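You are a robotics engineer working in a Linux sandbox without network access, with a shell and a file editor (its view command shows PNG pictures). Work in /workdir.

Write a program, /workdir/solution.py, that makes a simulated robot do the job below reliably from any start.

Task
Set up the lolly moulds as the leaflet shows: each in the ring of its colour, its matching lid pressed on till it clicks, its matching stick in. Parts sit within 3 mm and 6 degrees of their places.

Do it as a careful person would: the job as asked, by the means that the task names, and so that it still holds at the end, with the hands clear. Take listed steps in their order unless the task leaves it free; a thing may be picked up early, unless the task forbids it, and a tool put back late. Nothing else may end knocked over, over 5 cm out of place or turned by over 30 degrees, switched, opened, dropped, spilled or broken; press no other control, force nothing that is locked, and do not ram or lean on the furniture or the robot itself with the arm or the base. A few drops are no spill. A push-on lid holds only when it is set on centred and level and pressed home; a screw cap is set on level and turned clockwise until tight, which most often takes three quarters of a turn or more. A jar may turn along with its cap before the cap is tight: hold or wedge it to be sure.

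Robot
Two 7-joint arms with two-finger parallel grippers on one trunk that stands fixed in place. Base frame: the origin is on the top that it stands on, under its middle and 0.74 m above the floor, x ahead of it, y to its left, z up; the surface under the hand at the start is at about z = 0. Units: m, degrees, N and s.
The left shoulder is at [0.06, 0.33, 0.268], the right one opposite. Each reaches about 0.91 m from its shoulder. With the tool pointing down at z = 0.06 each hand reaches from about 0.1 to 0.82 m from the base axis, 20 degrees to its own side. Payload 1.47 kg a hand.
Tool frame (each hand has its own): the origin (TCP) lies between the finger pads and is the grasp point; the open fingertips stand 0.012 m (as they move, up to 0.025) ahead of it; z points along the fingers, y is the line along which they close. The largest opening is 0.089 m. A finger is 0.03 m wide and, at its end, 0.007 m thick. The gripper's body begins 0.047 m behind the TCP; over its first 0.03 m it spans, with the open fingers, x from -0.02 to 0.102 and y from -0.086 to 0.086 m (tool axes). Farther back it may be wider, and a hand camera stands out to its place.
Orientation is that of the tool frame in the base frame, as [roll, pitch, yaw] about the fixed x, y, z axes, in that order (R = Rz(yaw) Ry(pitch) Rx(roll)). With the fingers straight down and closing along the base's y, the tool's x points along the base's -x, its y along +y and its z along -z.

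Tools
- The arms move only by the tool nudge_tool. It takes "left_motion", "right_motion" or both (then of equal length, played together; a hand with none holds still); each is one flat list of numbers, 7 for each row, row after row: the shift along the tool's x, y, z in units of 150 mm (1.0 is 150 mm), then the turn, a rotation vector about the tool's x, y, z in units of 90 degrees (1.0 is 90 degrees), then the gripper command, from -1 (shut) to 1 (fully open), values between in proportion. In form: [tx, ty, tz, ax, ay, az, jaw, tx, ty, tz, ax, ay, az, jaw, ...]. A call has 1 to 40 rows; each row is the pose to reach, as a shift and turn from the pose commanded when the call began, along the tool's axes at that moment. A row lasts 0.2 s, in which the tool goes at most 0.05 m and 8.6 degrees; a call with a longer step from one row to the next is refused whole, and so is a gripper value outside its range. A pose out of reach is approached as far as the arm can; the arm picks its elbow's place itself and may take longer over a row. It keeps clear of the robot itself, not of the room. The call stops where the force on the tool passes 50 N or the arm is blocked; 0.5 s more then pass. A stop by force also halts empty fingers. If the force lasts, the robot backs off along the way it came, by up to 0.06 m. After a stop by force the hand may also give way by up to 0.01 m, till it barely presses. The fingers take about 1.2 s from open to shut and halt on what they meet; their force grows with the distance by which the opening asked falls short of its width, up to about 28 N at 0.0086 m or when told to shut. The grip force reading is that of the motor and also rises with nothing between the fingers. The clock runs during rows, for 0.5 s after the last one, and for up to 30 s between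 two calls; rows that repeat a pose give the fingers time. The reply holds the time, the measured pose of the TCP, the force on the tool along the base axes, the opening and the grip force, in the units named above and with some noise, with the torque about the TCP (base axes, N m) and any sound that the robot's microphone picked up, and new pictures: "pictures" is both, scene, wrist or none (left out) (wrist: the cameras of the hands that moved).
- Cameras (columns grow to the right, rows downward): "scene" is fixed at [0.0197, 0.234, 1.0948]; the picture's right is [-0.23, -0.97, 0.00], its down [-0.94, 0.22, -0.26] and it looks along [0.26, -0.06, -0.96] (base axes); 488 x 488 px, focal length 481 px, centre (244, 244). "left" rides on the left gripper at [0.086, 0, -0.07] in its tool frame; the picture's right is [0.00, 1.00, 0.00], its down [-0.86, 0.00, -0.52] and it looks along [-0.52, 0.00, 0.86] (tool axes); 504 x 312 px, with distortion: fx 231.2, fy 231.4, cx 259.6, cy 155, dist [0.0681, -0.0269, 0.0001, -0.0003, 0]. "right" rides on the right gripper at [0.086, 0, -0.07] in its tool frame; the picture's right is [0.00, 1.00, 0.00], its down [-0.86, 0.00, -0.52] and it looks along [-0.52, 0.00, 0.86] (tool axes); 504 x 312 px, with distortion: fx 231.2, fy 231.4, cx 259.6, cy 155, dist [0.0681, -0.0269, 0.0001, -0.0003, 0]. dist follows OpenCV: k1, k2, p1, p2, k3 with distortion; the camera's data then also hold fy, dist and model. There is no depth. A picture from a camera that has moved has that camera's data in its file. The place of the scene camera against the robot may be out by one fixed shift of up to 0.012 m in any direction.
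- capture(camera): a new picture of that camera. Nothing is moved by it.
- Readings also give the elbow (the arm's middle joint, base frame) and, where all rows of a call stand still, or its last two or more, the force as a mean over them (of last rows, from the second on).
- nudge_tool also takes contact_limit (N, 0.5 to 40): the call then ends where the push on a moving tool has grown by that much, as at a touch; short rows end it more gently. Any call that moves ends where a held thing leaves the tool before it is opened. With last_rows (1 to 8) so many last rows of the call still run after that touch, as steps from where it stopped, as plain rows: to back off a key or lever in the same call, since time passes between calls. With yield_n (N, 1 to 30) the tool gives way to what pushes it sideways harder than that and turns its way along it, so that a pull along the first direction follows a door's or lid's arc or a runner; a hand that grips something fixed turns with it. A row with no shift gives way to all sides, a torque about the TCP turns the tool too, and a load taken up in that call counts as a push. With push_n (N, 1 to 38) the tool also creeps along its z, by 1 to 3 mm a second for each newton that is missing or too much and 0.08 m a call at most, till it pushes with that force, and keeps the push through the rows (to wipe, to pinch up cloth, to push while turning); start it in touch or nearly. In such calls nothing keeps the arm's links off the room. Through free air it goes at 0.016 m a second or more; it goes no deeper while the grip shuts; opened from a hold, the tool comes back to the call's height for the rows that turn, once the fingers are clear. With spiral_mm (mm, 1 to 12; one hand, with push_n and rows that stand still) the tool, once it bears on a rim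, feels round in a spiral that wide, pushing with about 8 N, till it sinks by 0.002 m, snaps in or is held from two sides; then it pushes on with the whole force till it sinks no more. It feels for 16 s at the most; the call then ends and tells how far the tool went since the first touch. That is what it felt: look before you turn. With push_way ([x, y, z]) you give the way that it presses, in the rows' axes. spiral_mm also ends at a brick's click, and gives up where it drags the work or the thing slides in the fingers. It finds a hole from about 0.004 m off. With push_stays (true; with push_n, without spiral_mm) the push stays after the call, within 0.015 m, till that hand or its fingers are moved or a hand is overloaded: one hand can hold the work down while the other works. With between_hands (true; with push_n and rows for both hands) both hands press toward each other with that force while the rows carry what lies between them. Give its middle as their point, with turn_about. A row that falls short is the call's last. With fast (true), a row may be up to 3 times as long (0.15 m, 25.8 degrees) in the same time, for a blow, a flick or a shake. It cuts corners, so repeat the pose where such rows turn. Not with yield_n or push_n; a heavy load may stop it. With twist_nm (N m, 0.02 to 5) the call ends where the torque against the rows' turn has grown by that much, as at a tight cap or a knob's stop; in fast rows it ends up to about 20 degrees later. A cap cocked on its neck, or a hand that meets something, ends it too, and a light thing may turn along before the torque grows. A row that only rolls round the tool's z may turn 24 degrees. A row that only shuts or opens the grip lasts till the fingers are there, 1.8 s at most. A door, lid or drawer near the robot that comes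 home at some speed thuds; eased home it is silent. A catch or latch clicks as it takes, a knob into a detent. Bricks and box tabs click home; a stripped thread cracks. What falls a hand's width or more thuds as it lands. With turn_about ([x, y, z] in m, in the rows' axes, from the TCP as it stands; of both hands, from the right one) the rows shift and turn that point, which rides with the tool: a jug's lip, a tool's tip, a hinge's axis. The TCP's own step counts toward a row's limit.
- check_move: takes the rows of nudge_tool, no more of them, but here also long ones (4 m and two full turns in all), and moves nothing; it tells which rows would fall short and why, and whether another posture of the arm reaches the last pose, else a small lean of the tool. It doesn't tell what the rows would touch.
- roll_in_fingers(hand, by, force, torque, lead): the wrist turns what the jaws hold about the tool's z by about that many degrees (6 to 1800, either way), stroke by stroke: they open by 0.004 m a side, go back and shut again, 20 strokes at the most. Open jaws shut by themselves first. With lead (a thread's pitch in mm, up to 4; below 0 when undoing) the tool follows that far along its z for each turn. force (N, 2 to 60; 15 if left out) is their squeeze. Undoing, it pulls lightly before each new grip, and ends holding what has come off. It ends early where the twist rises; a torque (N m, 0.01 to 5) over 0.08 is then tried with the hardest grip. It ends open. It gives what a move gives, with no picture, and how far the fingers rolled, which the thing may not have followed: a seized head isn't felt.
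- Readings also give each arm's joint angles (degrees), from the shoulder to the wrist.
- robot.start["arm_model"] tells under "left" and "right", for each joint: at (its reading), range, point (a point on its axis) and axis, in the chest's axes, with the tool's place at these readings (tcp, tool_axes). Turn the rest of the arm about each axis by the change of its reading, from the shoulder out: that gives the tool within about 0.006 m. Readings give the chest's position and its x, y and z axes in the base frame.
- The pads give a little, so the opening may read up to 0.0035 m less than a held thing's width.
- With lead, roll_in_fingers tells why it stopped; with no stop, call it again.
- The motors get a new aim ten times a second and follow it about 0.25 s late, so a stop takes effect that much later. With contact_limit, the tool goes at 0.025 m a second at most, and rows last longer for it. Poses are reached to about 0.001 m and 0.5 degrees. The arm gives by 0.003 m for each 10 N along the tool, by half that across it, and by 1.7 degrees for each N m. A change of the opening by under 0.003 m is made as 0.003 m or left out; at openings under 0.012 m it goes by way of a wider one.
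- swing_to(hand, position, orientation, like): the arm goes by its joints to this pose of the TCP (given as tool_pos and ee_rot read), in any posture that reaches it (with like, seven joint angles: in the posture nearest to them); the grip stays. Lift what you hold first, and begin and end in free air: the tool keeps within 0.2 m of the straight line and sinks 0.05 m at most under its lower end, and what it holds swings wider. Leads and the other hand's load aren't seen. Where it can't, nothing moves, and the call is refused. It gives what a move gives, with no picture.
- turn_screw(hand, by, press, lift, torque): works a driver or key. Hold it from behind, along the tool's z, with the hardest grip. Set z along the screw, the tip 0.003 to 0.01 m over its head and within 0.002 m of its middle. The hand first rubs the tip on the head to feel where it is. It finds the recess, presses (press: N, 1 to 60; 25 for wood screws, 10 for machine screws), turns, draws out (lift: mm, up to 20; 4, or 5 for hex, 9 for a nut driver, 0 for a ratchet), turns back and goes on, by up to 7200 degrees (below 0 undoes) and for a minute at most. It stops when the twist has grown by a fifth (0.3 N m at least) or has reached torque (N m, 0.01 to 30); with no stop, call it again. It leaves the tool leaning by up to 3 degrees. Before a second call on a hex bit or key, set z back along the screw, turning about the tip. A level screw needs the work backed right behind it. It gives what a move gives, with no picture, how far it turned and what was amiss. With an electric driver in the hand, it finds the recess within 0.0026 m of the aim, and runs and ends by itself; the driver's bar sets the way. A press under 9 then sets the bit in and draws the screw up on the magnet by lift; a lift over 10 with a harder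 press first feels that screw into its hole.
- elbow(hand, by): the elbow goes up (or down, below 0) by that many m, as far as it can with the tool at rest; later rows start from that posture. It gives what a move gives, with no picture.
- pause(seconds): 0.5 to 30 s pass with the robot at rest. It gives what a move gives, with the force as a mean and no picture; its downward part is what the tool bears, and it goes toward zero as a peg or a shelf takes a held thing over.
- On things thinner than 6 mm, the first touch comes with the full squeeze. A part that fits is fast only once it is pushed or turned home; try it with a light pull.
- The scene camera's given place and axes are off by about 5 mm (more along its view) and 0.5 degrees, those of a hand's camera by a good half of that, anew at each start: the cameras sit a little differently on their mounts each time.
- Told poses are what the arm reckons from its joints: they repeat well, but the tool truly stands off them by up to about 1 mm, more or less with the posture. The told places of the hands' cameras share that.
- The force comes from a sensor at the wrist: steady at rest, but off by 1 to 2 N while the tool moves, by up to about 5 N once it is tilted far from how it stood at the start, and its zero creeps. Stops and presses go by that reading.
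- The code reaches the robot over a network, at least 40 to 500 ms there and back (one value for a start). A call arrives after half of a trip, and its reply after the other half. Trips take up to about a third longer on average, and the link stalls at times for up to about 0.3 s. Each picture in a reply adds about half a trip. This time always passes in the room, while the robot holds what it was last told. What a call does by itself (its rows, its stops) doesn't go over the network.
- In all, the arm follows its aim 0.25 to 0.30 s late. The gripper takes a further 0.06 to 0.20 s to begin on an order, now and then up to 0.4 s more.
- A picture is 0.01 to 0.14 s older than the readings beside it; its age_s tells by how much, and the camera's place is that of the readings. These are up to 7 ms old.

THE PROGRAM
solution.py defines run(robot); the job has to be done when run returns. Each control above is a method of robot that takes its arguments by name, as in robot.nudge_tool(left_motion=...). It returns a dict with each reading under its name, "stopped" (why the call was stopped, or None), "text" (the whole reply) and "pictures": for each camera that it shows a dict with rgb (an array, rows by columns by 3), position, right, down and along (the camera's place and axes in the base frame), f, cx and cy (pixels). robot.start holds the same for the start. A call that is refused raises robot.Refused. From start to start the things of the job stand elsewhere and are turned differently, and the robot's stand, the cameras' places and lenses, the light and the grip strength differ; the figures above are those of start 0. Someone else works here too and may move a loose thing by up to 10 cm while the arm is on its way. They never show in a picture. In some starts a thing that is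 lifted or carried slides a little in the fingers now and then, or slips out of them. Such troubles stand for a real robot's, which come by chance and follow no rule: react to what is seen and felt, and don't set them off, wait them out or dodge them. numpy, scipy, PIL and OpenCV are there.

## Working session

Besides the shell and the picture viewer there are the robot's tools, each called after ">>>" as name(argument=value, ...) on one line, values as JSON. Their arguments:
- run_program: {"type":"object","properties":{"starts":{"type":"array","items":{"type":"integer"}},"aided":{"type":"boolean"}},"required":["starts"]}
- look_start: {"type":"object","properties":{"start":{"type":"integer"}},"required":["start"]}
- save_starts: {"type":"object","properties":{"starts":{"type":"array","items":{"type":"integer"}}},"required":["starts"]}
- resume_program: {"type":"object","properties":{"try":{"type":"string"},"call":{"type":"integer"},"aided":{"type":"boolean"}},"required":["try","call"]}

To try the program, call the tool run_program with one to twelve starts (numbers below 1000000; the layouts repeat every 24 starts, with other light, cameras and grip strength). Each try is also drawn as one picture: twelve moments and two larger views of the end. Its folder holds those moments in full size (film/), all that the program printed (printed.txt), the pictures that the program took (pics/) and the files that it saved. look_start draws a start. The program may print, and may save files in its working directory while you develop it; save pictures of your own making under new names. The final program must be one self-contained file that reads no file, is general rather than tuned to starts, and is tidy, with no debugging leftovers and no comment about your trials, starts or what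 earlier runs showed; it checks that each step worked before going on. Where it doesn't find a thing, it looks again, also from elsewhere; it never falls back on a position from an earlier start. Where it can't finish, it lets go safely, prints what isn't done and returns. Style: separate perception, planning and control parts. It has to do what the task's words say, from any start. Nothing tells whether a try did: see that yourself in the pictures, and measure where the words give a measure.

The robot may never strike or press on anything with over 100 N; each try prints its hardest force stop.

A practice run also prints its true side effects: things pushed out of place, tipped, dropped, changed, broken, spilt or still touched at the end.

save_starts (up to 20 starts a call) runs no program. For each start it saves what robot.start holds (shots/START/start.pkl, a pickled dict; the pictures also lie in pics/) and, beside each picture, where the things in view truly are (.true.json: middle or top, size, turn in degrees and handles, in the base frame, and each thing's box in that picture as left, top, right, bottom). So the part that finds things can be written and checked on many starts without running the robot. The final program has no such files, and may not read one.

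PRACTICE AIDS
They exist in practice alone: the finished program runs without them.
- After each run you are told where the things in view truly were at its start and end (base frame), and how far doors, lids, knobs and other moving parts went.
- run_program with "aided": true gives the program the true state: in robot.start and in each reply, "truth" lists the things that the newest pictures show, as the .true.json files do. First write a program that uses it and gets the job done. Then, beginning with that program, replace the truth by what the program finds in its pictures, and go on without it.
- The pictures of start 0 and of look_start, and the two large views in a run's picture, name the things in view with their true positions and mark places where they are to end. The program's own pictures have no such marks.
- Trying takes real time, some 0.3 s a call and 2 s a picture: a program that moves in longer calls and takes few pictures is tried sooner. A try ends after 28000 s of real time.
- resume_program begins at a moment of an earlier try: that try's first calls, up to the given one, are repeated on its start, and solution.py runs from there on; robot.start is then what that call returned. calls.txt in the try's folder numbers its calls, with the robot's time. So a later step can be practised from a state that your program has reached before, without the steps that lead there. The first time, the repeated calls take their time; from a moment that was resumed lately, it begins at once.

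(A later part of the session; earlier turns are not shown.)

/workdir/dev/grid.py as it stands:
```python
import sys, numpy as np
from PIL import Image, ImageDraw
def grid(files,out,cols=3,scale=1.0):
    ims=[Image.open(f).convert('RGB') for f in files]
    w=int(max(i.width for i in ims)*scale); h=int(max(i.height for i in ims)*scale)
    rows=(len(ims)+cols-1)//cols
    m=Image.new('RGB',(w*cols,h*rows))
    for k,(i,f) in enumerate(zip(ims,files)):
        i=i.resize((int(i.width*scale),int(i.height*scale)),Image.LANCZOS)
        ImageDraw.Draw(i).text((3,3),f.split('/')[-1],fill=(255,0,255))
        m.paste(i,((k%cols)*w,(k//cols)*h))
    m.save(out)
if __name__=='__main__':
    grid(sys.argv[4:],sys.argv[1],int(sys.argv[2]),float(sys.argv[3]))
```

>>> run_program(starts=[0], aided=true)

```text
start 0: the program ran to its end; ended at 100 s after 46 calls; force stops 0; side effects: none; picture: runs/004_start0/film.png
truly, at the start (base frame, m): lolly stand middle [0.26, 0.19, 0.021], turned -90.0 degrees; red lolly mould middle [0.416, 0.27, 0.038], turned 172.0 degrees; red lolly stick middle [0.395, -0.019, 0.064], turned -90.0 degrees; orange lolly mould middle [0.458, 0.464, 0.038], turned 90.0 degrees; orange lolly stick middle [0.395, 0.095, 0.064], turned -90.0 degrees; yellow lolly mould middle [0.182, 0.42, 0.038], turned 169.0 degrees; yellow lolly stick middle [0.395, -0.057, 0.064], turned -90.0 degrees; green lolly mould middle [0.469, 0.146, 0.038], turned 57.0 degrees; green lolly stick middle [0.395, -0.095, 0.064], turned -90.0 degrees; blue lolly mould middle [0.264, 0.354, 0.038], turned 23.0 degrees; blue lolly stick middle [0.395, 0.057, 0.064], turned -90.0 degrees; purple lolly mould middle [0.474, 0.35, 0.038], turned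 179.0 degrees; purple lolly stick middle [0.395, 0.019, 0.064], turned -90.0 degrees; red mould lid middle [0.263, -0.275, 0.012], turned 49.0 degrees; orange mould lid middle [0.486, 0.018, 0.012], turned 37.0 degrees; yellow mould lid middle [0.151, -0.001, 0.012], turned 118.0 degrees
truly, at the end (base frame, m): lolly stand middle [0.26, 0.19, 0.021], turned -90.0 degrees; red lolly mould middle [0.416, 0.27, 0.038], turned 172.0 degrees; red lolly stick middle [0.395, -0.019, 0.064], turned -90.0 degrees; orange lolly mould middle [0.294, 0.19, 0.044], turned 94.0 degrees; orange lolly stick middle [0.294, 0.19, 0.079], turned -2.0 degrees; yellow lolly mould middle [0.182, 0.42, 0.038], turned 169.0 degrees; yellow lolly stick middle [0.395, -0.057, 0.064], turned -90.0 degrees; green lolly mould middle [0.469, 0.146, 0.038], turned 57.0 degrees; green lolly stick middle [0.395, -0.095, 0.064], turned -90.0 degrees; blue lolly mould middle [0.264, 0.354, 0.038], turned 23.0 degrees; blue lolly stick middle [0.395, 0.057, 0.064], turned -90.0 degrees; purple lolly mould middle [0.474, 0.35, 0.038], turned 179.0 degrees; purple lolly stick middle [0.395, 0.019, 0.064], turned -90.0 degrees; red mould lid middle [0.263, -0.275, 0.012], turned 49.0 degrees; orange mould lid middle [0.294, 0.19, 0.083], turned 119.0 degrees; green mould lid middle [0.276, 0.01, 0.012], turned 154.0 degrees
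rce on the tool changed by as much as was asked; the commanded pose now lies on the row's line, as far along as the tool got {"left joints allow a turn about the tool's z of": [360.0, -10.0]}
   TRUTH [('lolly stand', [0.26, 0.19, 0.021], 0, [0.0, 0.041]), ('orange lolly mould', [0.295, 0.189, 0.044], 0, [0.006, 0.081]), ('orange lolly stick', [0.295, 0.189, 0.079], 0, [0.029, 0.128]), ('orange mould lid', [0.295, 0.189, 0.083], 0, [0.071, 0.095])]
still 0 {'push_n': 8, 'spiral_mm': 4} [0.2951, 0.1893, 0.1264] [-179.9, 0.3, 179.1] F [-0.1, 0.9, 7.2] w 0.0129 27.7 t 97.2 None {"left joints allow a turn about the tool's z of": [360.0, -10.0], 'the left tool went since the first touch': [-0.0002, 0.0, 0.0002]}
   TRUTH [('lolly stand', [0.26, 0.19, 0.021], 0, [0.0, 0.041]), ('orange lolly mould', [0.294, 0.19, 0.044], 1, [0.006, 0.082]), ('orange lolly stick', [0.295, 0.189, 0.079], 2, [0.029, 0.129]), ('orange mould lid', [0.295, 0.189, 0.083], 1, [0.071, 0.096])]
time: 97.2
left_tool_pos: [0.2951, 0.1893, 0.1264]
left_ee_rot: [-179.9, 0.3, 179.1]
left_ft_force: [-0.1, 0.9, 7.2]
left_mean force: [-0.61, 0.65, 8.03]
left_moment: [0.07, -0.02, 0.0]
left_gripper_width: 0.0129
left_finger_force: 27.7
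left_joint angles: [-41.7, -80.7, 65.8, 157.3, 64.4, 90.2, 158.0]
left_elbow: [-0.122, 0.1039, 0.3362]
right_tool_pos: [0.3499, -0.28, 0.5996]
right_ee_rot: [-179.8, 0.0, -179.8]
right_ft_force: [0.0, 0.4, 0.1]
right_mean force: [-0.01, 0.21, -0.01]
right_moment: [-0.06, 0.0, 0.01]
right_gripper_width: 0.0888
right_finger_force: 0.1
right_joint angles: [24.3, -8.9, -10.8, 58.3, -2.4, 130.4, -168.1]
right_elbow: [0.069, -0.3371, 0.565]
left joints allow a turn about the tool's z of: [360.0, -10.0]
the left tool went since the first touch: [-0.0002, 0.0, 0.0002]
chest position: [-0.0002, -0.0, 0.268]
chest axes: [[1.0, 0.0, 0.0001], [0.0, 1.0, 0.0], [-0.0001, 0.0, 1.0]]
still 0.03 {} [0.2952, 0.1893, 0.1264] [-179.9, 0.4, 179.1] F [0.2, -0.5, 0.0] w 0.0297 0.0 t 98.9 None {"left joints allow a turn about the tool's z of": [360.0, -10.0]}
[0.294 0.19  0.22 ]{} [0.2937, 0.1912, 0.2172] [179.9, -0.6, -179.3] F [0.1, 0.0, 0.2] w 0.0297 0.0 t 100.4 None {"left joints allow a turn about the tool's z of": [360.0, -10.0]}
   TRUTH [('lolly stand', [0.26, 0.19, 0.021], 0, [0.0, 0.041]), ('orange lolly mould', [0.294, 0.19, 0.044], 0, [0.006, 0.081]), ('orange lolly stick', [0.294, 0.19, 0.079], 0, [0.029, 0.128]), ('orange mould lid', [0.294, 0.19, 0.083], 0, [0.071, 0.095])]
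```

```bash
cd /workdir/runs; d=$(ls -d * | tail -1); echo $d; cat $d/printed.txt | cut -c1-420 | sed "s/'hardest press of base, trunk or arm so far'/HP/; s/right joints allow a turn about the tool's z of/turn/; s/left joints allow a turn about the tool's z of/turn/"
```

```text
004_start0
swing [0.3499, -0.28, 0.5997] [-179.9, 0.1, -179.8] F [-0.1, 0.1, -0.1] w 0.0888 0.0 t 2.0 None {}
[10, -20, 0, 80, 0, 110, -170] [24.3, -9.1, -10.8, 58.5, -2.3, 130.3, -168.1]
swing [0.3501, 0.5494, 0.1495] [-179.9, 0.1, -180.0] F [0.0, 0.0, 0.0] w 0.0888 0.1 t 3.5 None {}
[-35, -10, 0, 130, 0, 60, 145] [-43.7, -14.1, 6.4, 145.5, 2.3, 48.6, 141.1]
[0.35 0.55 0.04]{} [0.3492, 0.5508, 0.0403] [179.9, 0.0, -180.0] F [0.1, 0.0, 0.1] w 0.0888 0.0 t 5.9 None {"turn": [320.0, -30.0]}
[0.35 0.55 0.  ]{'contact_limit': 4} [0.3501, 0.5495, 0.0124] [-180.0, 0.0, -180.0] F [-0.1, -0.4, 0.7] w 0.0888 0.0 t 8.1 stopped in row 2 (left hand): the force on the tool changed by as much as was asked; the commanded pose now lies on the row's line, as far along as the tool got {"turn": [360.0, -30.0]}
[0.35 0.55 0.04]{} [0.3499, 0.5511, 0.0402] [-180.0, -0.1, -180.0] F [0.1, -0.4, -0.1] w 0.0417 0.2 t 10.1 None {"turn": [320.0, -30.0]}
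[0.35 0.55 0.  ]{'contact_limit': 4} [0.3499, 0.55, 0.024] [-180.0, -0.1, -180.0] F [-0.1, -0.3, 1.1] w 0.0417 0.0 t 11.8 stopped in row 2 (left hand): the force on the tool changed by as much as was asked; the commanded pose now lies on the row's line, as far along as the tool got {"turn": [360.0, -30.0]}
[0.35 0.55 0.04]{} [0.3503, 0.5502, 0.0398] [-180.0, -0.1, -180.0] F [-0.1, 0.0, -0.1] w 0.0165 0.0 t 13.8 None {"turn": [320.0, -30.0]}
[0.35 0.55 0.  ]{'contact_limit': 4} [0.3502, 0.5502, 0.0253] [-180.0, -0.1, -180.0] F [0.2, -0.1, 0.2] w 0.0165 0.0 t 15.4 stopped in row 1 (left hand): the force on the tool changed by as much as was asked; the commanded pose now lies on the row's line, as far along as the tool got {"turn": [360.0, -30.0]}
[0.35 0.55 0.15]{} [0.3493, 0.5502, 0.1495] [179.9, 0.2, -179.9] F [-0.4, -0.1, -0.3] w 0.0605 0.1 t 17.1 None {"turn": [360.0, -40.0]}
[0.458 0.464 0.15 ]{} [0.4581, 0.4632, 0.1499] [179.9, 0.2, -180.0] F [-0.1, 0.2, -0.3] w 0.0605 0.0 t 18.9 None {"turn": [330.0, -10.0]}
[0.458 0.464 0.08 ]{} [0.4578, 0.4643, 0.0805] [-179.8, -0.2, -179.9] F [0.1, -0.1, 0.0] w 0.0605 0.1 t 20.2 None {"turn": [340.0, -10.0]}
still 0 {} [0.4578, 0.4643, 0.0806] [-179.8, -0.1, -179.9] F [0.0, 0.0, 0.4] w 0.0417 27.0 t 22.3 None {"turn": [340.0, -10.0]}
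[0.458 0.464 0.18 ]{} [0.458, 0.4643, 0.1798] [-179.8, -0.1, -179.9] F [0.0, -0.2, -0.1] w 0.0417 27.0 t 23.8 None {"turn": [330.0, -10.0]}
   TRUTH [('lolly stand', [0.26, 0.19, 0.021], 0, [0.0, 0.041]), ('orange lolly mould', [0.458, 0.464, 0.137], 0, [0.099, 0.174]), ('orange lolly stick', [0.395, 0.095, 0.064], 0, [0.014, 0.113]), ('orange mould lid', [0.486, 0.018, 0.012], 0, [0.0, 0.024])]
[0.294 0.19  0.18 ]{} [0.2925, 0.1905, 0.1789] [179.8, -0.1, 179.7] F [0.0, 0.0, -0.1] w 0.0417 26.8 t 26.4 None {"turn": [360.0, -20.0]}
[0.294 0.19  0.14 ]{} [0.2946, 0.1903, 0.14] [179.8, -0.1, 179.8] F [-0.2, 0.0, -0.2] w 0.0417 27.5 t 27.5 None {"turn": [360.0, -20.0]}
   TRUTH [('lolly stand', [0.26, 0.19, 0.021], 0, [0.0, 0.041]), ('orange lolly mould', [0.295, 0.191, 0.097], 0, [0.059, 0.135]), ('orange lolly stick', [0.395, 0.095, 0.064], 0, [0.014, 0.113]), ('orange mould lid', [0.486, 0.018, 0.012], 0, [0.0, 0.024])]
[0.294 0.19  0.075]{'contact_limit': 4} [0.2946, 0.19, 0.0868] [-179.8, 0.2, -179.8] F [-0.5, 0.4, 1.0] w 0.0417 27.7 t 30.7 stopped in row 2 (left hand): the force on the tool changed by as much as was asked; the commanded pose now lies on the row's line, as far along as the tool got {"turn": [360.0, -10.0]}
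   TRUTH [('lolly stand', [0.26, 0.19, 0.021], 0, [0.0, 0.041]), ('orange lolly mould', [0.295, 0.19, 0.044], 0, [0.006, 0.081]), ('orange lolly stick', [0.395, 0.095, 0.064], 0, [0.014, 0.113]), ('orange mould lid', [0.486, 0.018, 0.012], 0, [0.0, 0.024])]
still 0.056 {} [0.2946, 0.1899, 0.0868] [-179.8, 0.3, -179.8] F [-0.1, 0.0, 0.1] w 0.056 0.1 t 32.0 None {"turn": [360.0, -10.0]}
[0.294 0.19  0.16 ]{} [0.2936, 0.1898, 0.1597] [179.8, 0.0, -179.9] F [-0.1, 0.0, -0.4] w 0.056 0.1 t 33.3 None {"turn": [360.0, -20.0]}
   TRUTH [('lolly stand', [0.26, 0.19, 0.021], 0, [0.0, 0.041]), ('orange lolly mould', [0.295, 0.19, 0.044], 0, [0.006, 0.081]), ('orange lolly stick', [0.395, 0.095, 0.064], 0, [0.014, 0.113]), ('orange mould lid', [0.486, 0.018, 0.012], 0, [0.0, 0.024])]
[0.486 0.018 0.16 ]{} [0.4855, 0.017, 0.1595] [-179.9, -0.2, 179.9] F [0.0, 0.1, 0.1] w 0.0339 0.1 t 35.6 None {"turn": [360.0, 0.0]}
[0.486 0.018 0.16 ]{} [0.4861, 0.0181, 0.1602] [-179.9, -0.1, 99.8] F [-0.1, 0.2, 0.2] w 0.0339 0.0 t 38.5 None {"turn": [300.0, -80.0]}
[0.486 0.018 0.06 ]{} [0.486, 0.0187, 0.0602] [179.8, 0.0, 100.0] F [0.1, -0.1, -0.1] w 0.0339 0.1 t 40.0 None {"turn": [310.0, -80.0]}
[0.486 0.018 0.02 ]{'contact_limit': 3} [0.4865, 0.0181, 0.0383] [179.9, 0.0, 99.9] F [0.1, 0.2, 0.7] w 0.0339 0.7 t 41.9 stopped in row 2 (left hand): the force on the tool changed by as much as was asked; the commanded pose now lies on the row's line, as far along as the tool got {"turn": [310.0, -80.0]}
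[0.4865 0.0181 0.0403]{} [0.4864, 0.018, 0.0402] [179.8, 0.0, 100.0] F [0.2, 0.0, 0.1] w 0.0339 0.1 t 43.0 None {"turn": [310.0, -80.0]}
still 0 {} [0.4865, 0.0181, 0.0401] [179.8, 0.0, 100.5] F [0.1, 0.3, 0.0] w 0.0165 28.0 t 44.5 None {"turn": [310.0, -80.0]}
[0.486 0.018 0.18 ]{} [0.4862, 0.0185, 0.1807] [-179.9, 0.4, 100.0] F [0.2, 0.0, -0.2] w 0.0165 28.1 t 46.1 None {"turn": [300.0, -80.0]}
   TRUTH [('lolly stand', [0.26, 0.19, 0.021], 0, [0.0, 0.041]), ('orange lolly mould', [0.295, 0.19, 0.044], 0, [0.006, 0.081]), ('orange lolly stick', [0.395, 0.095, 0.064], 0, [0.014, 0.113]), ('orange mould lid', [0.486, 0.018, 0.152], 1, [0.14, 0.165])]
[0.294 0.19  0.18 ]{} [0.2946, 0.1907, 0.1807] [179.7, 0.0, 179.6] F [0.2, -0.3, -0.1] w 0.0165 28.0 t 49.2 None {"turn": [360.0, -20.0]}
[0.294 0.19  0.135]{} [0.294, 0.1899, 0.1348] [-179.9, -0.3, -179.7] F [0.0, -0.1, 0.1] w 0.0165 28.3 t 50.5 None {"turn": [360.0, -20.0]}
   TRUTH [('lolly stand', [0.26, 0.19, 0.021], 0, [0.0, 0.041]), ('orange lolly mould', [0.295, 0.19, 0.044], 0, [0.006, 0.081]), ('orange lolly stick', [0.395, 0.095, 0.064], 0, [0.014, 0.113]), ('orange mould lid', [0.294, 0.19, 0.107], 0, [0.095, 0.119])]
[0.294 0.19  0.125]{} [0.2939, 0.1901, 0.1252] [-179.8, 0.2, 179.8] F [-0.1, 0.3, 0.1] w 0.0165 27.9 t 51.6 None {"turn": [360.0, -10.0]}
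[0.294 0.19  0.09 ]{'contact_limit': 4} [0.2949, 0.1902, 0.1126] [-179.8, 0.2, 179.8] F [0.0, 0.0, 1.3] w 0.0165 27.5 t 53.1 stopped in row 1 (left hand): the force on the tool changed by as much as was asked; the commanded pose now lies on the row's line, as far along as the tool got {"turn": [360.0, -10.0]}
   TRUTH [('lolly stand', [0.26, 0.19, 0.021], 0, [0.0, 0.041]), ('orange lolly mould', [0.295, 0.19, 0.044], 0, [0.006, 0.081]), ('orange lolly stick', [0.395, 0.095, 0.064], 0, [0.014, 0.113]), ('orange mould lid', [0.295, 0.19, 0.084], 0, [0.072, 0.097])]
still 0 {'push_n': 10} [0.2953, 0.1892, 0.1125] [-179.9, 0.4, 179.8] F [-0.2, 0.5, 10.0] w 0.0165 27.7 t 54.7 None {"turn": [360.0, -10.0]}
still 0 {'push_n': 18} [0.2959, 0.1888, 0.1119] [-179.7, 0.4, 179.7] F [-3.2, 0.9, 20.1] w 0.0165 28.5 t 56.1 None {"turn": [360.0, -10.0]}
still 0 {'push_n': 26} [0.2957, 0.1888, 0.1111] [-179.8, 0.2, 179.8] F [-5.1, 1.3, 25.6] w 0.0165 28.0 t 57.6 None {"turn": [360.0, -10.0], 'heard': 'snap'}
still 0 {'push_n': 34} [0.2959, 0.1885, 0.1099] [-179.9, 0.3, 179.7] F [-5.2, 2.4, 32.8] w 0.0165 27.5 t 59.0 None {"turn": [360.0, -10.0]}
still 0.034 {} [0.2953, 0.1889, 0.1101] [-179.9, 0.3, 179.7] F [0.1, 0.2, 0.1] w 0.0336 0.0 t 61.2 None {"turn": [360.0, -10.0]}
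   TRUTH [('lolly stand', [0.26, 0.19, 0.021], 0, [0.0, 0.041]), ('orange lolly mould', [0.295, 0.189, 0.044], 0, [0.006, 0.081]), ('orange lolly stick', [0.395, 0.095, 0.064], 0, [0.014, 0.113]), ('orange mould lid', [0.295, 0.189, 0.083], 0, [0.071, 0.095])]
[0.294 0.19  0.18 ]{} [0.2937, 0.1907, 0.1671] [180.0, -0.1, -179.8] F [-0.1, 0.2, -0.1] w 0.0336 0.1 t 62.5 None {"turn": [360.0, -20.0]}
   TRUTH [('lolly stand', [0.26, 0.19, 0.021], 0, [0.0, 0.041]), ('orange lolly mould', [0.295, 0.189, 0.044], 0, [0.006, 0.081]), ('orange lolly stick', [0.395, 0.095, 0.064], 0, [0.014, 0.113]), ('orange mould lid', [0.295, 0.189, 0.083], 0, [0.071, 0.095])]
[0.395 0.095 0.18 ]{} [0.3952, 0.0946, 0.1791] [-179.7, -0.3, 89.9] F [-0.1, 0.2, 0.0] w 0.0297 0.1 t 65.8 None {"turn": [290.0, -70.0]}
[0.395 0.095 0.15 ]{} [0.3947, 0.0954, 0.1499] [179.9, 0.3, 90.0] F [0.2, 0.0, 0.3] w 0.0297 0.1 t 66.9 None {"turn": [290.0, -60.0]}
[0.395 0.095 0.111]{} [0.3948, 0.0951, 0.1112] [179.7, -0.2, 90.0] F [0.3, 0.1, 0.1] w 0.0297 0.0 t 68.0 None {"turn": [290.0, -60.0]}
still 0 {} [0.395, 0.0952, 0.111] [-179.8, -0.3, 90.0] F [-0.1, 0.1, 0.1] w 0.0129 27.6 t 69.6 None {"turn": [290.0, -60.0]}
[0.395 0.095 0.22 ]{} [0.3946, 0.0952, 0.22] [179.7, -0.2, 90.0] F [-0.1, 0.3, -0.2] w 0.0129 28.1 t 71.0 None {"turn": [290.0, -80.0]}
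   TRUTH [('lolly stand', [0.26, 0.19, 0.021], 0, [0.0, 0.041]), ('orange lolly mould', [0.295, 0.189, 0.044], 0, [0.006, 0.081]), ('orange lolly stick', [0.395, 0.095, 0.173], 0, [0.123, 0.222]), ('orange mould lid', [0.295, 0.189, 0.083], 0, [0.071, 0.095])]
[0.294 0.19  0.22 ]{} [0.2936, 0.19, 0.2194] [-179.7, -0.3, -179.8] F [0.1, 0.0, -0.1] w 0.0129 28.0 t 74.3 None {"turn": [360.0, -10.0]}
[0.294 0.19  0.21 ]{} [0.2935, 0.1895, 0.2102] [179.9, 0.4, -179.9] F [0.3, 0.0, 0.0] w 0.0129 28.2 t 75.4 None {"turn": [360.0, -20.0]}
   TRUTH [('lolly stand', [0.26, 0.19, 0.021], 0, [0.0, 0.041]), ('orange lolly mould', [0.295, 0.189, 0.044], 0, [0.006, 0.081]), ('orange lolly stick', [0.295, 0.19, 0.163], 1, [0.113, 0.212]), ('orange mould lid', [0.295, 0.189, 0.083], 0, [0.071, 0.095])]
[0.294 0.19  0.12 ]{'contact_limit': 4} [0.2949, 0.1896, 0.1263] [-179.8, -0.3, -179.9] F [-0.2, 0.1, 1.3] w 0.0129 28.1 t 79.8 stopped in row 4 (left hand): the force on the tool changed by as much as was asked; the commanded pose now lies on the row's line, as far along as the tool got {"turn": [360.0, -10.0]}
   TRUTH [('lolly stand', [0.26, 0.19, 0.021], 0, [0.0, 0.041]), ('orange lolly mould', [0.295, 0.189, 0.044], 0, [0.006, 0.081]), ('orange lolly stick', [0.295, 0.189, 0.079], 0, [0.029, 0.128]), ('orange mould lid', [0.295, 0.189, 0.083], 0, [0.071, 0.095])]
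still 0 {'push_n': 8, 'spiral_mm': 4} [0.2951, 0.1893, 0.1264] [-179.9, 0.3, 179.1] F [-0.1, 0.9, 7.2] w 0.0129 27.7 t 97.2 None {"turn": [360.0, -10.0], 'the left tool went since the first touch': [-0.0002, 0.0, 0.0002]}
   TRUTH [('lolly stand', [0.26, 0.19, 0.021], 0, [0.0, 0.041]), ('orange lolly mould', [0.294, 0.19, 0.044], 1, [0.006, 0.082]), ('orange lolly stick', [0.295, 0.189, 0.079], 2, [0.029, 0.129]), ('orange mould lid', [0.295, 0.189, 0.083], 1, [0.071, 0.096])]
time: 97.2
left_tool_pos: [0.2951, 0.1893, 0.1264]
left_ee_rot: [-179.9, 0.3, 179.1]
left_ft_force: [-0.1, 0.9, 7.2]
left_mean force: [-0.61, 0.65, 8.03]
left_moment: [0.07, -0.02, 0.0]
left_gripper_width: 0.0129
left_finger_force: 27.7
left_joint angles: [-41.7, -80.7, 65.8, 157.3, 64.4, 90.2, 158.0]
left_elbow: [-0.122, 0.1039, 0.3362]
right_tool_pos: [0.3499, -0.28, 0.5996]
right_ee_rot: [-179.8, 0.0, -179.8]
right_ft_force: [0.0, 0.4, 0.1]
right_mean force: [-0.01, 0.21, -0.01]
right_moment: [-0.06, 0.0, 0.01]
right_gripper_width: 0.0888
right_finger_force: 0.1
right_joint angles: [24.3, -8.9, -10.8, 58.3, -2.4, 130.4, -168.1]
right_elbow: [0.069, -0.3371, 0.565]
turn: [360.0, -10.0]
the left tool went since the first touch: [-0.0002, 0.0, 0.0002]
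chest position: [-0.0002, -0.0, 0.268]
chest axes: [[1.0, 0.0, 0.0001], [0.0, 1.0, 0.0], [-0.0001, 0.0, 1.0]]
still 0.03 {} [0.2952, 0.1893, 0.1264] [-179.9, 0.4, 179.1] F [0.2, -0.5, 0.0] w 0.0297 0.0 t 98.9 None {"turn": [360.0, -10.0]}
[0.294 0.19  0.22 ]{} [0.2937, 0.1912, 0.2172] [179.9, -0.6, -179.3] F [0.1, 0.0, 0.2] w 0.0297 0.0 t 100.4 None {"turn": [360.0, -10.0]}
   TRUTH [('lolly stand', [0.26, 0.19, 0.021], 0, [0.0, 0.041]), ('orange lolly mould', [0.294, 0.19, 0.044], 0, [0.006, 0.081]), ('orange lolly stick', [0.294, 0.19, 0.079], 0, [0.029, 0.128]), ('orange mould lid', [0.294, 0.19, 0.083], 0, [0.071, 0.095])]
```

```bash
cd /workdir; python3 - <<'E'
import pickle
log=pickle.load(open('runs/004_start0/log.pkl','rb'))
for l in log: print(l['left_tool_pos'],round(l['left_ee_rot'][2]),l['left_joint angles'],l['left_elbow'])
E
python3 dev/grid.py dev/g.png 4 0.75 $(ls runs/004_start0/pics/0*_left.png | tail -n +2)
```

```text
[0.2919, 0.6563, 0.2683] 180 [-34.9, -15.4, -17.8, 125.4, -5.0, 69.4, 129.7] [0.0269, 0.326, 0.564]
[0.3501, 0.5494, 0.1495] -180 [-43.7, -14.1, 6.4, 145.5, 2.3, 48.6, 141.1] [0.0491, 0.3109, 0.565]
[0.3492, 0.5508, 0.0403] -180 [-43.8, 2.4, 6.4, 151.0, -0.8, 26.5, 143.4] [0.1109, 0.37, 0.5591]
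[0.3501, 0.5495, 0.0124] -180 [-43.1, 8.0, 5.6, 151.0, -2.3, 21.0, 144.6] [0.1309, 0.3888, 0.551]
[0.3499, 0.5511, 0.0402] -180 [-43.1, 2.6, 5.7, 150.7, -0.7, 26.8, 143.3] [0.1121, 0.3711, 0.5581]
[0.3499, 0.55, 0.024] -180 [-42.8, 5.7, 5.4, 151.0, -1.5, 23.5, 143.9] [0.123, 0.3809, 0.5542]
[0.3503, 0.5502, 0.0398] -180 [-42.7, 2.7, 5.4, 150.7, -0.7, 26.7, 143.4] [0.1119, 0.3709, 0.5579]
[0.3502, 0.5502, 0.0253] -180 [-42.4, 5.5, 5.0, 150.8, -1.3, 23.8, 143.8] [0.122, 0.381, 0.5551]
[0.3493, 0.5502, 0.1495] -180 [-41.7, -14.3, 4.4, 145.8, 1.5, 48.3, 141.6] [0.0461, 0.3129, 0.5649]
[0.4581, 0.4632, 0.1499] -180 [-33.9, -3.7, 15.3, 134.8, 1.3, 48.6, 160.6] [0.0941, 0.336, 0.5641]
[0.4578, 0.4643, 0.0805] -180 [-33.5, 5.1, 14.7, 138.3, -2.0, 37.0, 162.8] [0.1311, 0.3611, 0.5551]
[0.4578, 0.4643, 0.0806] -180 [-33.5, 5.0, 14.7, 138.3, -2.0, 37.0, 162.8] [0.1311, 0.3611, 0.5551]
[0.458, 0.4643, 0.1798] -180 [-33.0, -6.1, 14.0, 131.8, 2.0, 54.3, 159.9] [0.0829, 0.3301, 0.565]
[0.2925, 0.1905, 0.1789] 180 [-26.3, -59.5, 49.6, 154.9, 42.1, 77.2, 172.8] [-0.1329, 0.1902, 0.446]
[0.2946, 0.1903, 0.14] 180 [-29.3, -60.1, 57.6, 158.2, 49.6, 73.2, 169.6] [-0.1269, 0.1739, 0.4391]
[0.2946, 0.19, 0.0868] -180 [-30.9, -54.7, 68.2, 162.1, 58.7, 62.7, 167.9] [-0.1109, 0.1711, 0.4528]
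[0.2946, 0.1899, 0.0868] -180 [-30.9, -54.7, 68.2, 162.1, 58.7, 62.7, 167.9] [-0.1109, 0.1711, 0.4528]
[0.2936, 0.1898, 0.1597] -180 [-28.3, -60.6, 53.8, 156.6, 46.3, 75.7, 171.2] [-0.1311, 0.179, 0.4391]
[0.4855, 0.017, 0.1595] 180 [-79.6, -67.3, 85.5, 104.2, 67.1, 88.8, 175.4] [0.0629, 0.0559, 0.3851]
[0.4861, 0.0181, 0.1602] 100 [-79.2, -57.7, 91.7, 105.0, 58.8, 80.8, 98.7] [0.0651, 0.076, 0.4233]
[0.486, 0.0187, 0.0602] 100 [-81.4, -64.3, 101.3, 109.3, 68.3, 71.8, 95.3] [0.071, 0.0568, 0.386]
[0.4865, 0.0181, 0.0383] 100 [-82.3, -65.7, 103.8, 109.4, 70.3, 70.0, 94.7] [0.0739, 0.053, 0.3769]
[0.4864, 0.018, 0.0402] 100 [-82.2, -65.6, 103.5, 109.4, 70.1, 70.1, 94.8] [0.074, 0.054, 0.3781]
[0.4865, 0.0181, 0.0401] 100 [-82.2, -65.6, 103.5, 109.4, 70.2, 70.1, 95.3] [0.074, 0.054, 0.3781]
[0.4862, 0.0185, 0.1807] 100 [-78.9, -56.0, 90.1, 103.9, 57.2, 82.2, 99.5] [0.065, 0.0811, 0.4321]
[0.2946, 0.1907, 0.1807] 180 [-42.9, -78.3, 56.0, 152.1, 54.2, 94.3, 159.6] [-0.116, 0.1069, 0.3559]
[0.294, 0.1899, 0.1348] -180 [-41.7, -79.2, 63.9, 156.5, 61.9, 90.3, 159.6] [-0.1199, 0.106, 0.346]
[0.2939, 0.1901, 0.1252] 180 [-40.9, -79.4, 65.7, 157.7, 63.9, 88.9, 159.2] [-0.1231, 0.1078, 0.343]
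[0.2949, 0.1902, 0.1126] 180 [-41.0, -79.9, 68.4, 158.5, 66.5, 88.1, 158.7] [-0.1231, 0.106, 0.339]
[0.2953, 0.1892, 0.1125] 180 [-40.9, -79.9, 68.5, 158.5, 66.7, 87.9, 158.8] [-0.124, 0.1069, 0.3381]
[0.2959, 0.1888, 0.1119] 180 [-41.0, -79.7, 68.6, 158.4, 66.8, 87.7, 158.7] [-0.123, 0.1059, 0.339]
[0.2957, 0.1888, 0.1111] 180 [-41.1, -79.5, 68.9, 158.3, 66.9, 87.7, 158.8] [-0.122, 0.1061, 0.34]
[0.2959, 0.1885, 0.1099] 180 [-41.0, -79.5, 69.2, 158.5, 67.1, 87.4, 158.9] [-0.1231, 0.1062, 0.34]
[0.2953, 0.1889, 0.1101] 180 [-40.8, -79.4, 69.0, 158.5, 66.9, 87.3, 159.0] [-0.1238, 0.107, 0.3411]
[0.2937, 0.1907, 0.1671] -180 [-42.6, -78.9, 58.1, 153.7, 56.5, 93.4, 159.8] [-0.1182, 0.106, 0.352]
[0.3952, 0.0946, 0.1791] 90 [-54.1, -50.5, 75.0, 129.7, 50.0, 75.6, 86.1] [-0.026, 0.1241, 0.4652]
[0.3947, 0.0954, 0.1499] 90 [-54.6, -50.4, 78.7, 132.7, 53.3, 71.1, 84.8] [-0.0251, 0.1211, 0.4629]
[0.3948, 0.0951, 0.1112] 90 [-57.2, -51.6, 85.2, 134.6, 57.8, 66.7, 83.2] [-0.0189, 0.111, 0.4541]
[0.395, 0.0952, 0.111] 90 [-57.7, -51.4, 85.4, 134.2, 57.5, 67.1, 83.2] [-0.017, 0.111, 0.4541]
[0.3946, 0.0952, 0.22] 90 [-52.4, -50.2, 69.4, 126.4, 46.6, 80.4, 87.3] [-0.0312, 0.1308, 0.47]
[0.2936, 0.19, 0.2194] -180 [-46.9, -79.1, 50.5, 147.1, 50.5, 100.7, 158.5] [-0.103, 0.0968, 0.356]
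[0.2935, 0.1895, 0.2102] -180 [-45.9, -80.3, 51.7, 148.6, 51.8, 99.6, 158.7] [-0.107, 0.098, 0.35]
[0.2949, 0.1896, 0.1263] -180 [-43.3, -82.4, 66.0, 156.8, 65.0, 92.5, 157.9] [-0.1161, 0.0979, 0.328]
[0.2951, 0.1893, 0.1264] 179 [-41.7, -80.7, 65.8, 157.3, 64.4, 90.2, 158.0] [-0.122, 0.1039, 0.3362]
[0.2952, 0.1893, 0.1264] 179 [-41.7, -80.7, 65.8, 157.3, 64.4, 90.1, 158.0] [-0.122, 0.1039, 0.3362]
[0.2937, 0.1912, 0.2172] -179 [-45.8, -77.6, 50.8, 147.4, 49.7, 99.3, 159.8] [-0.105, 0.1011, 0.363]
```

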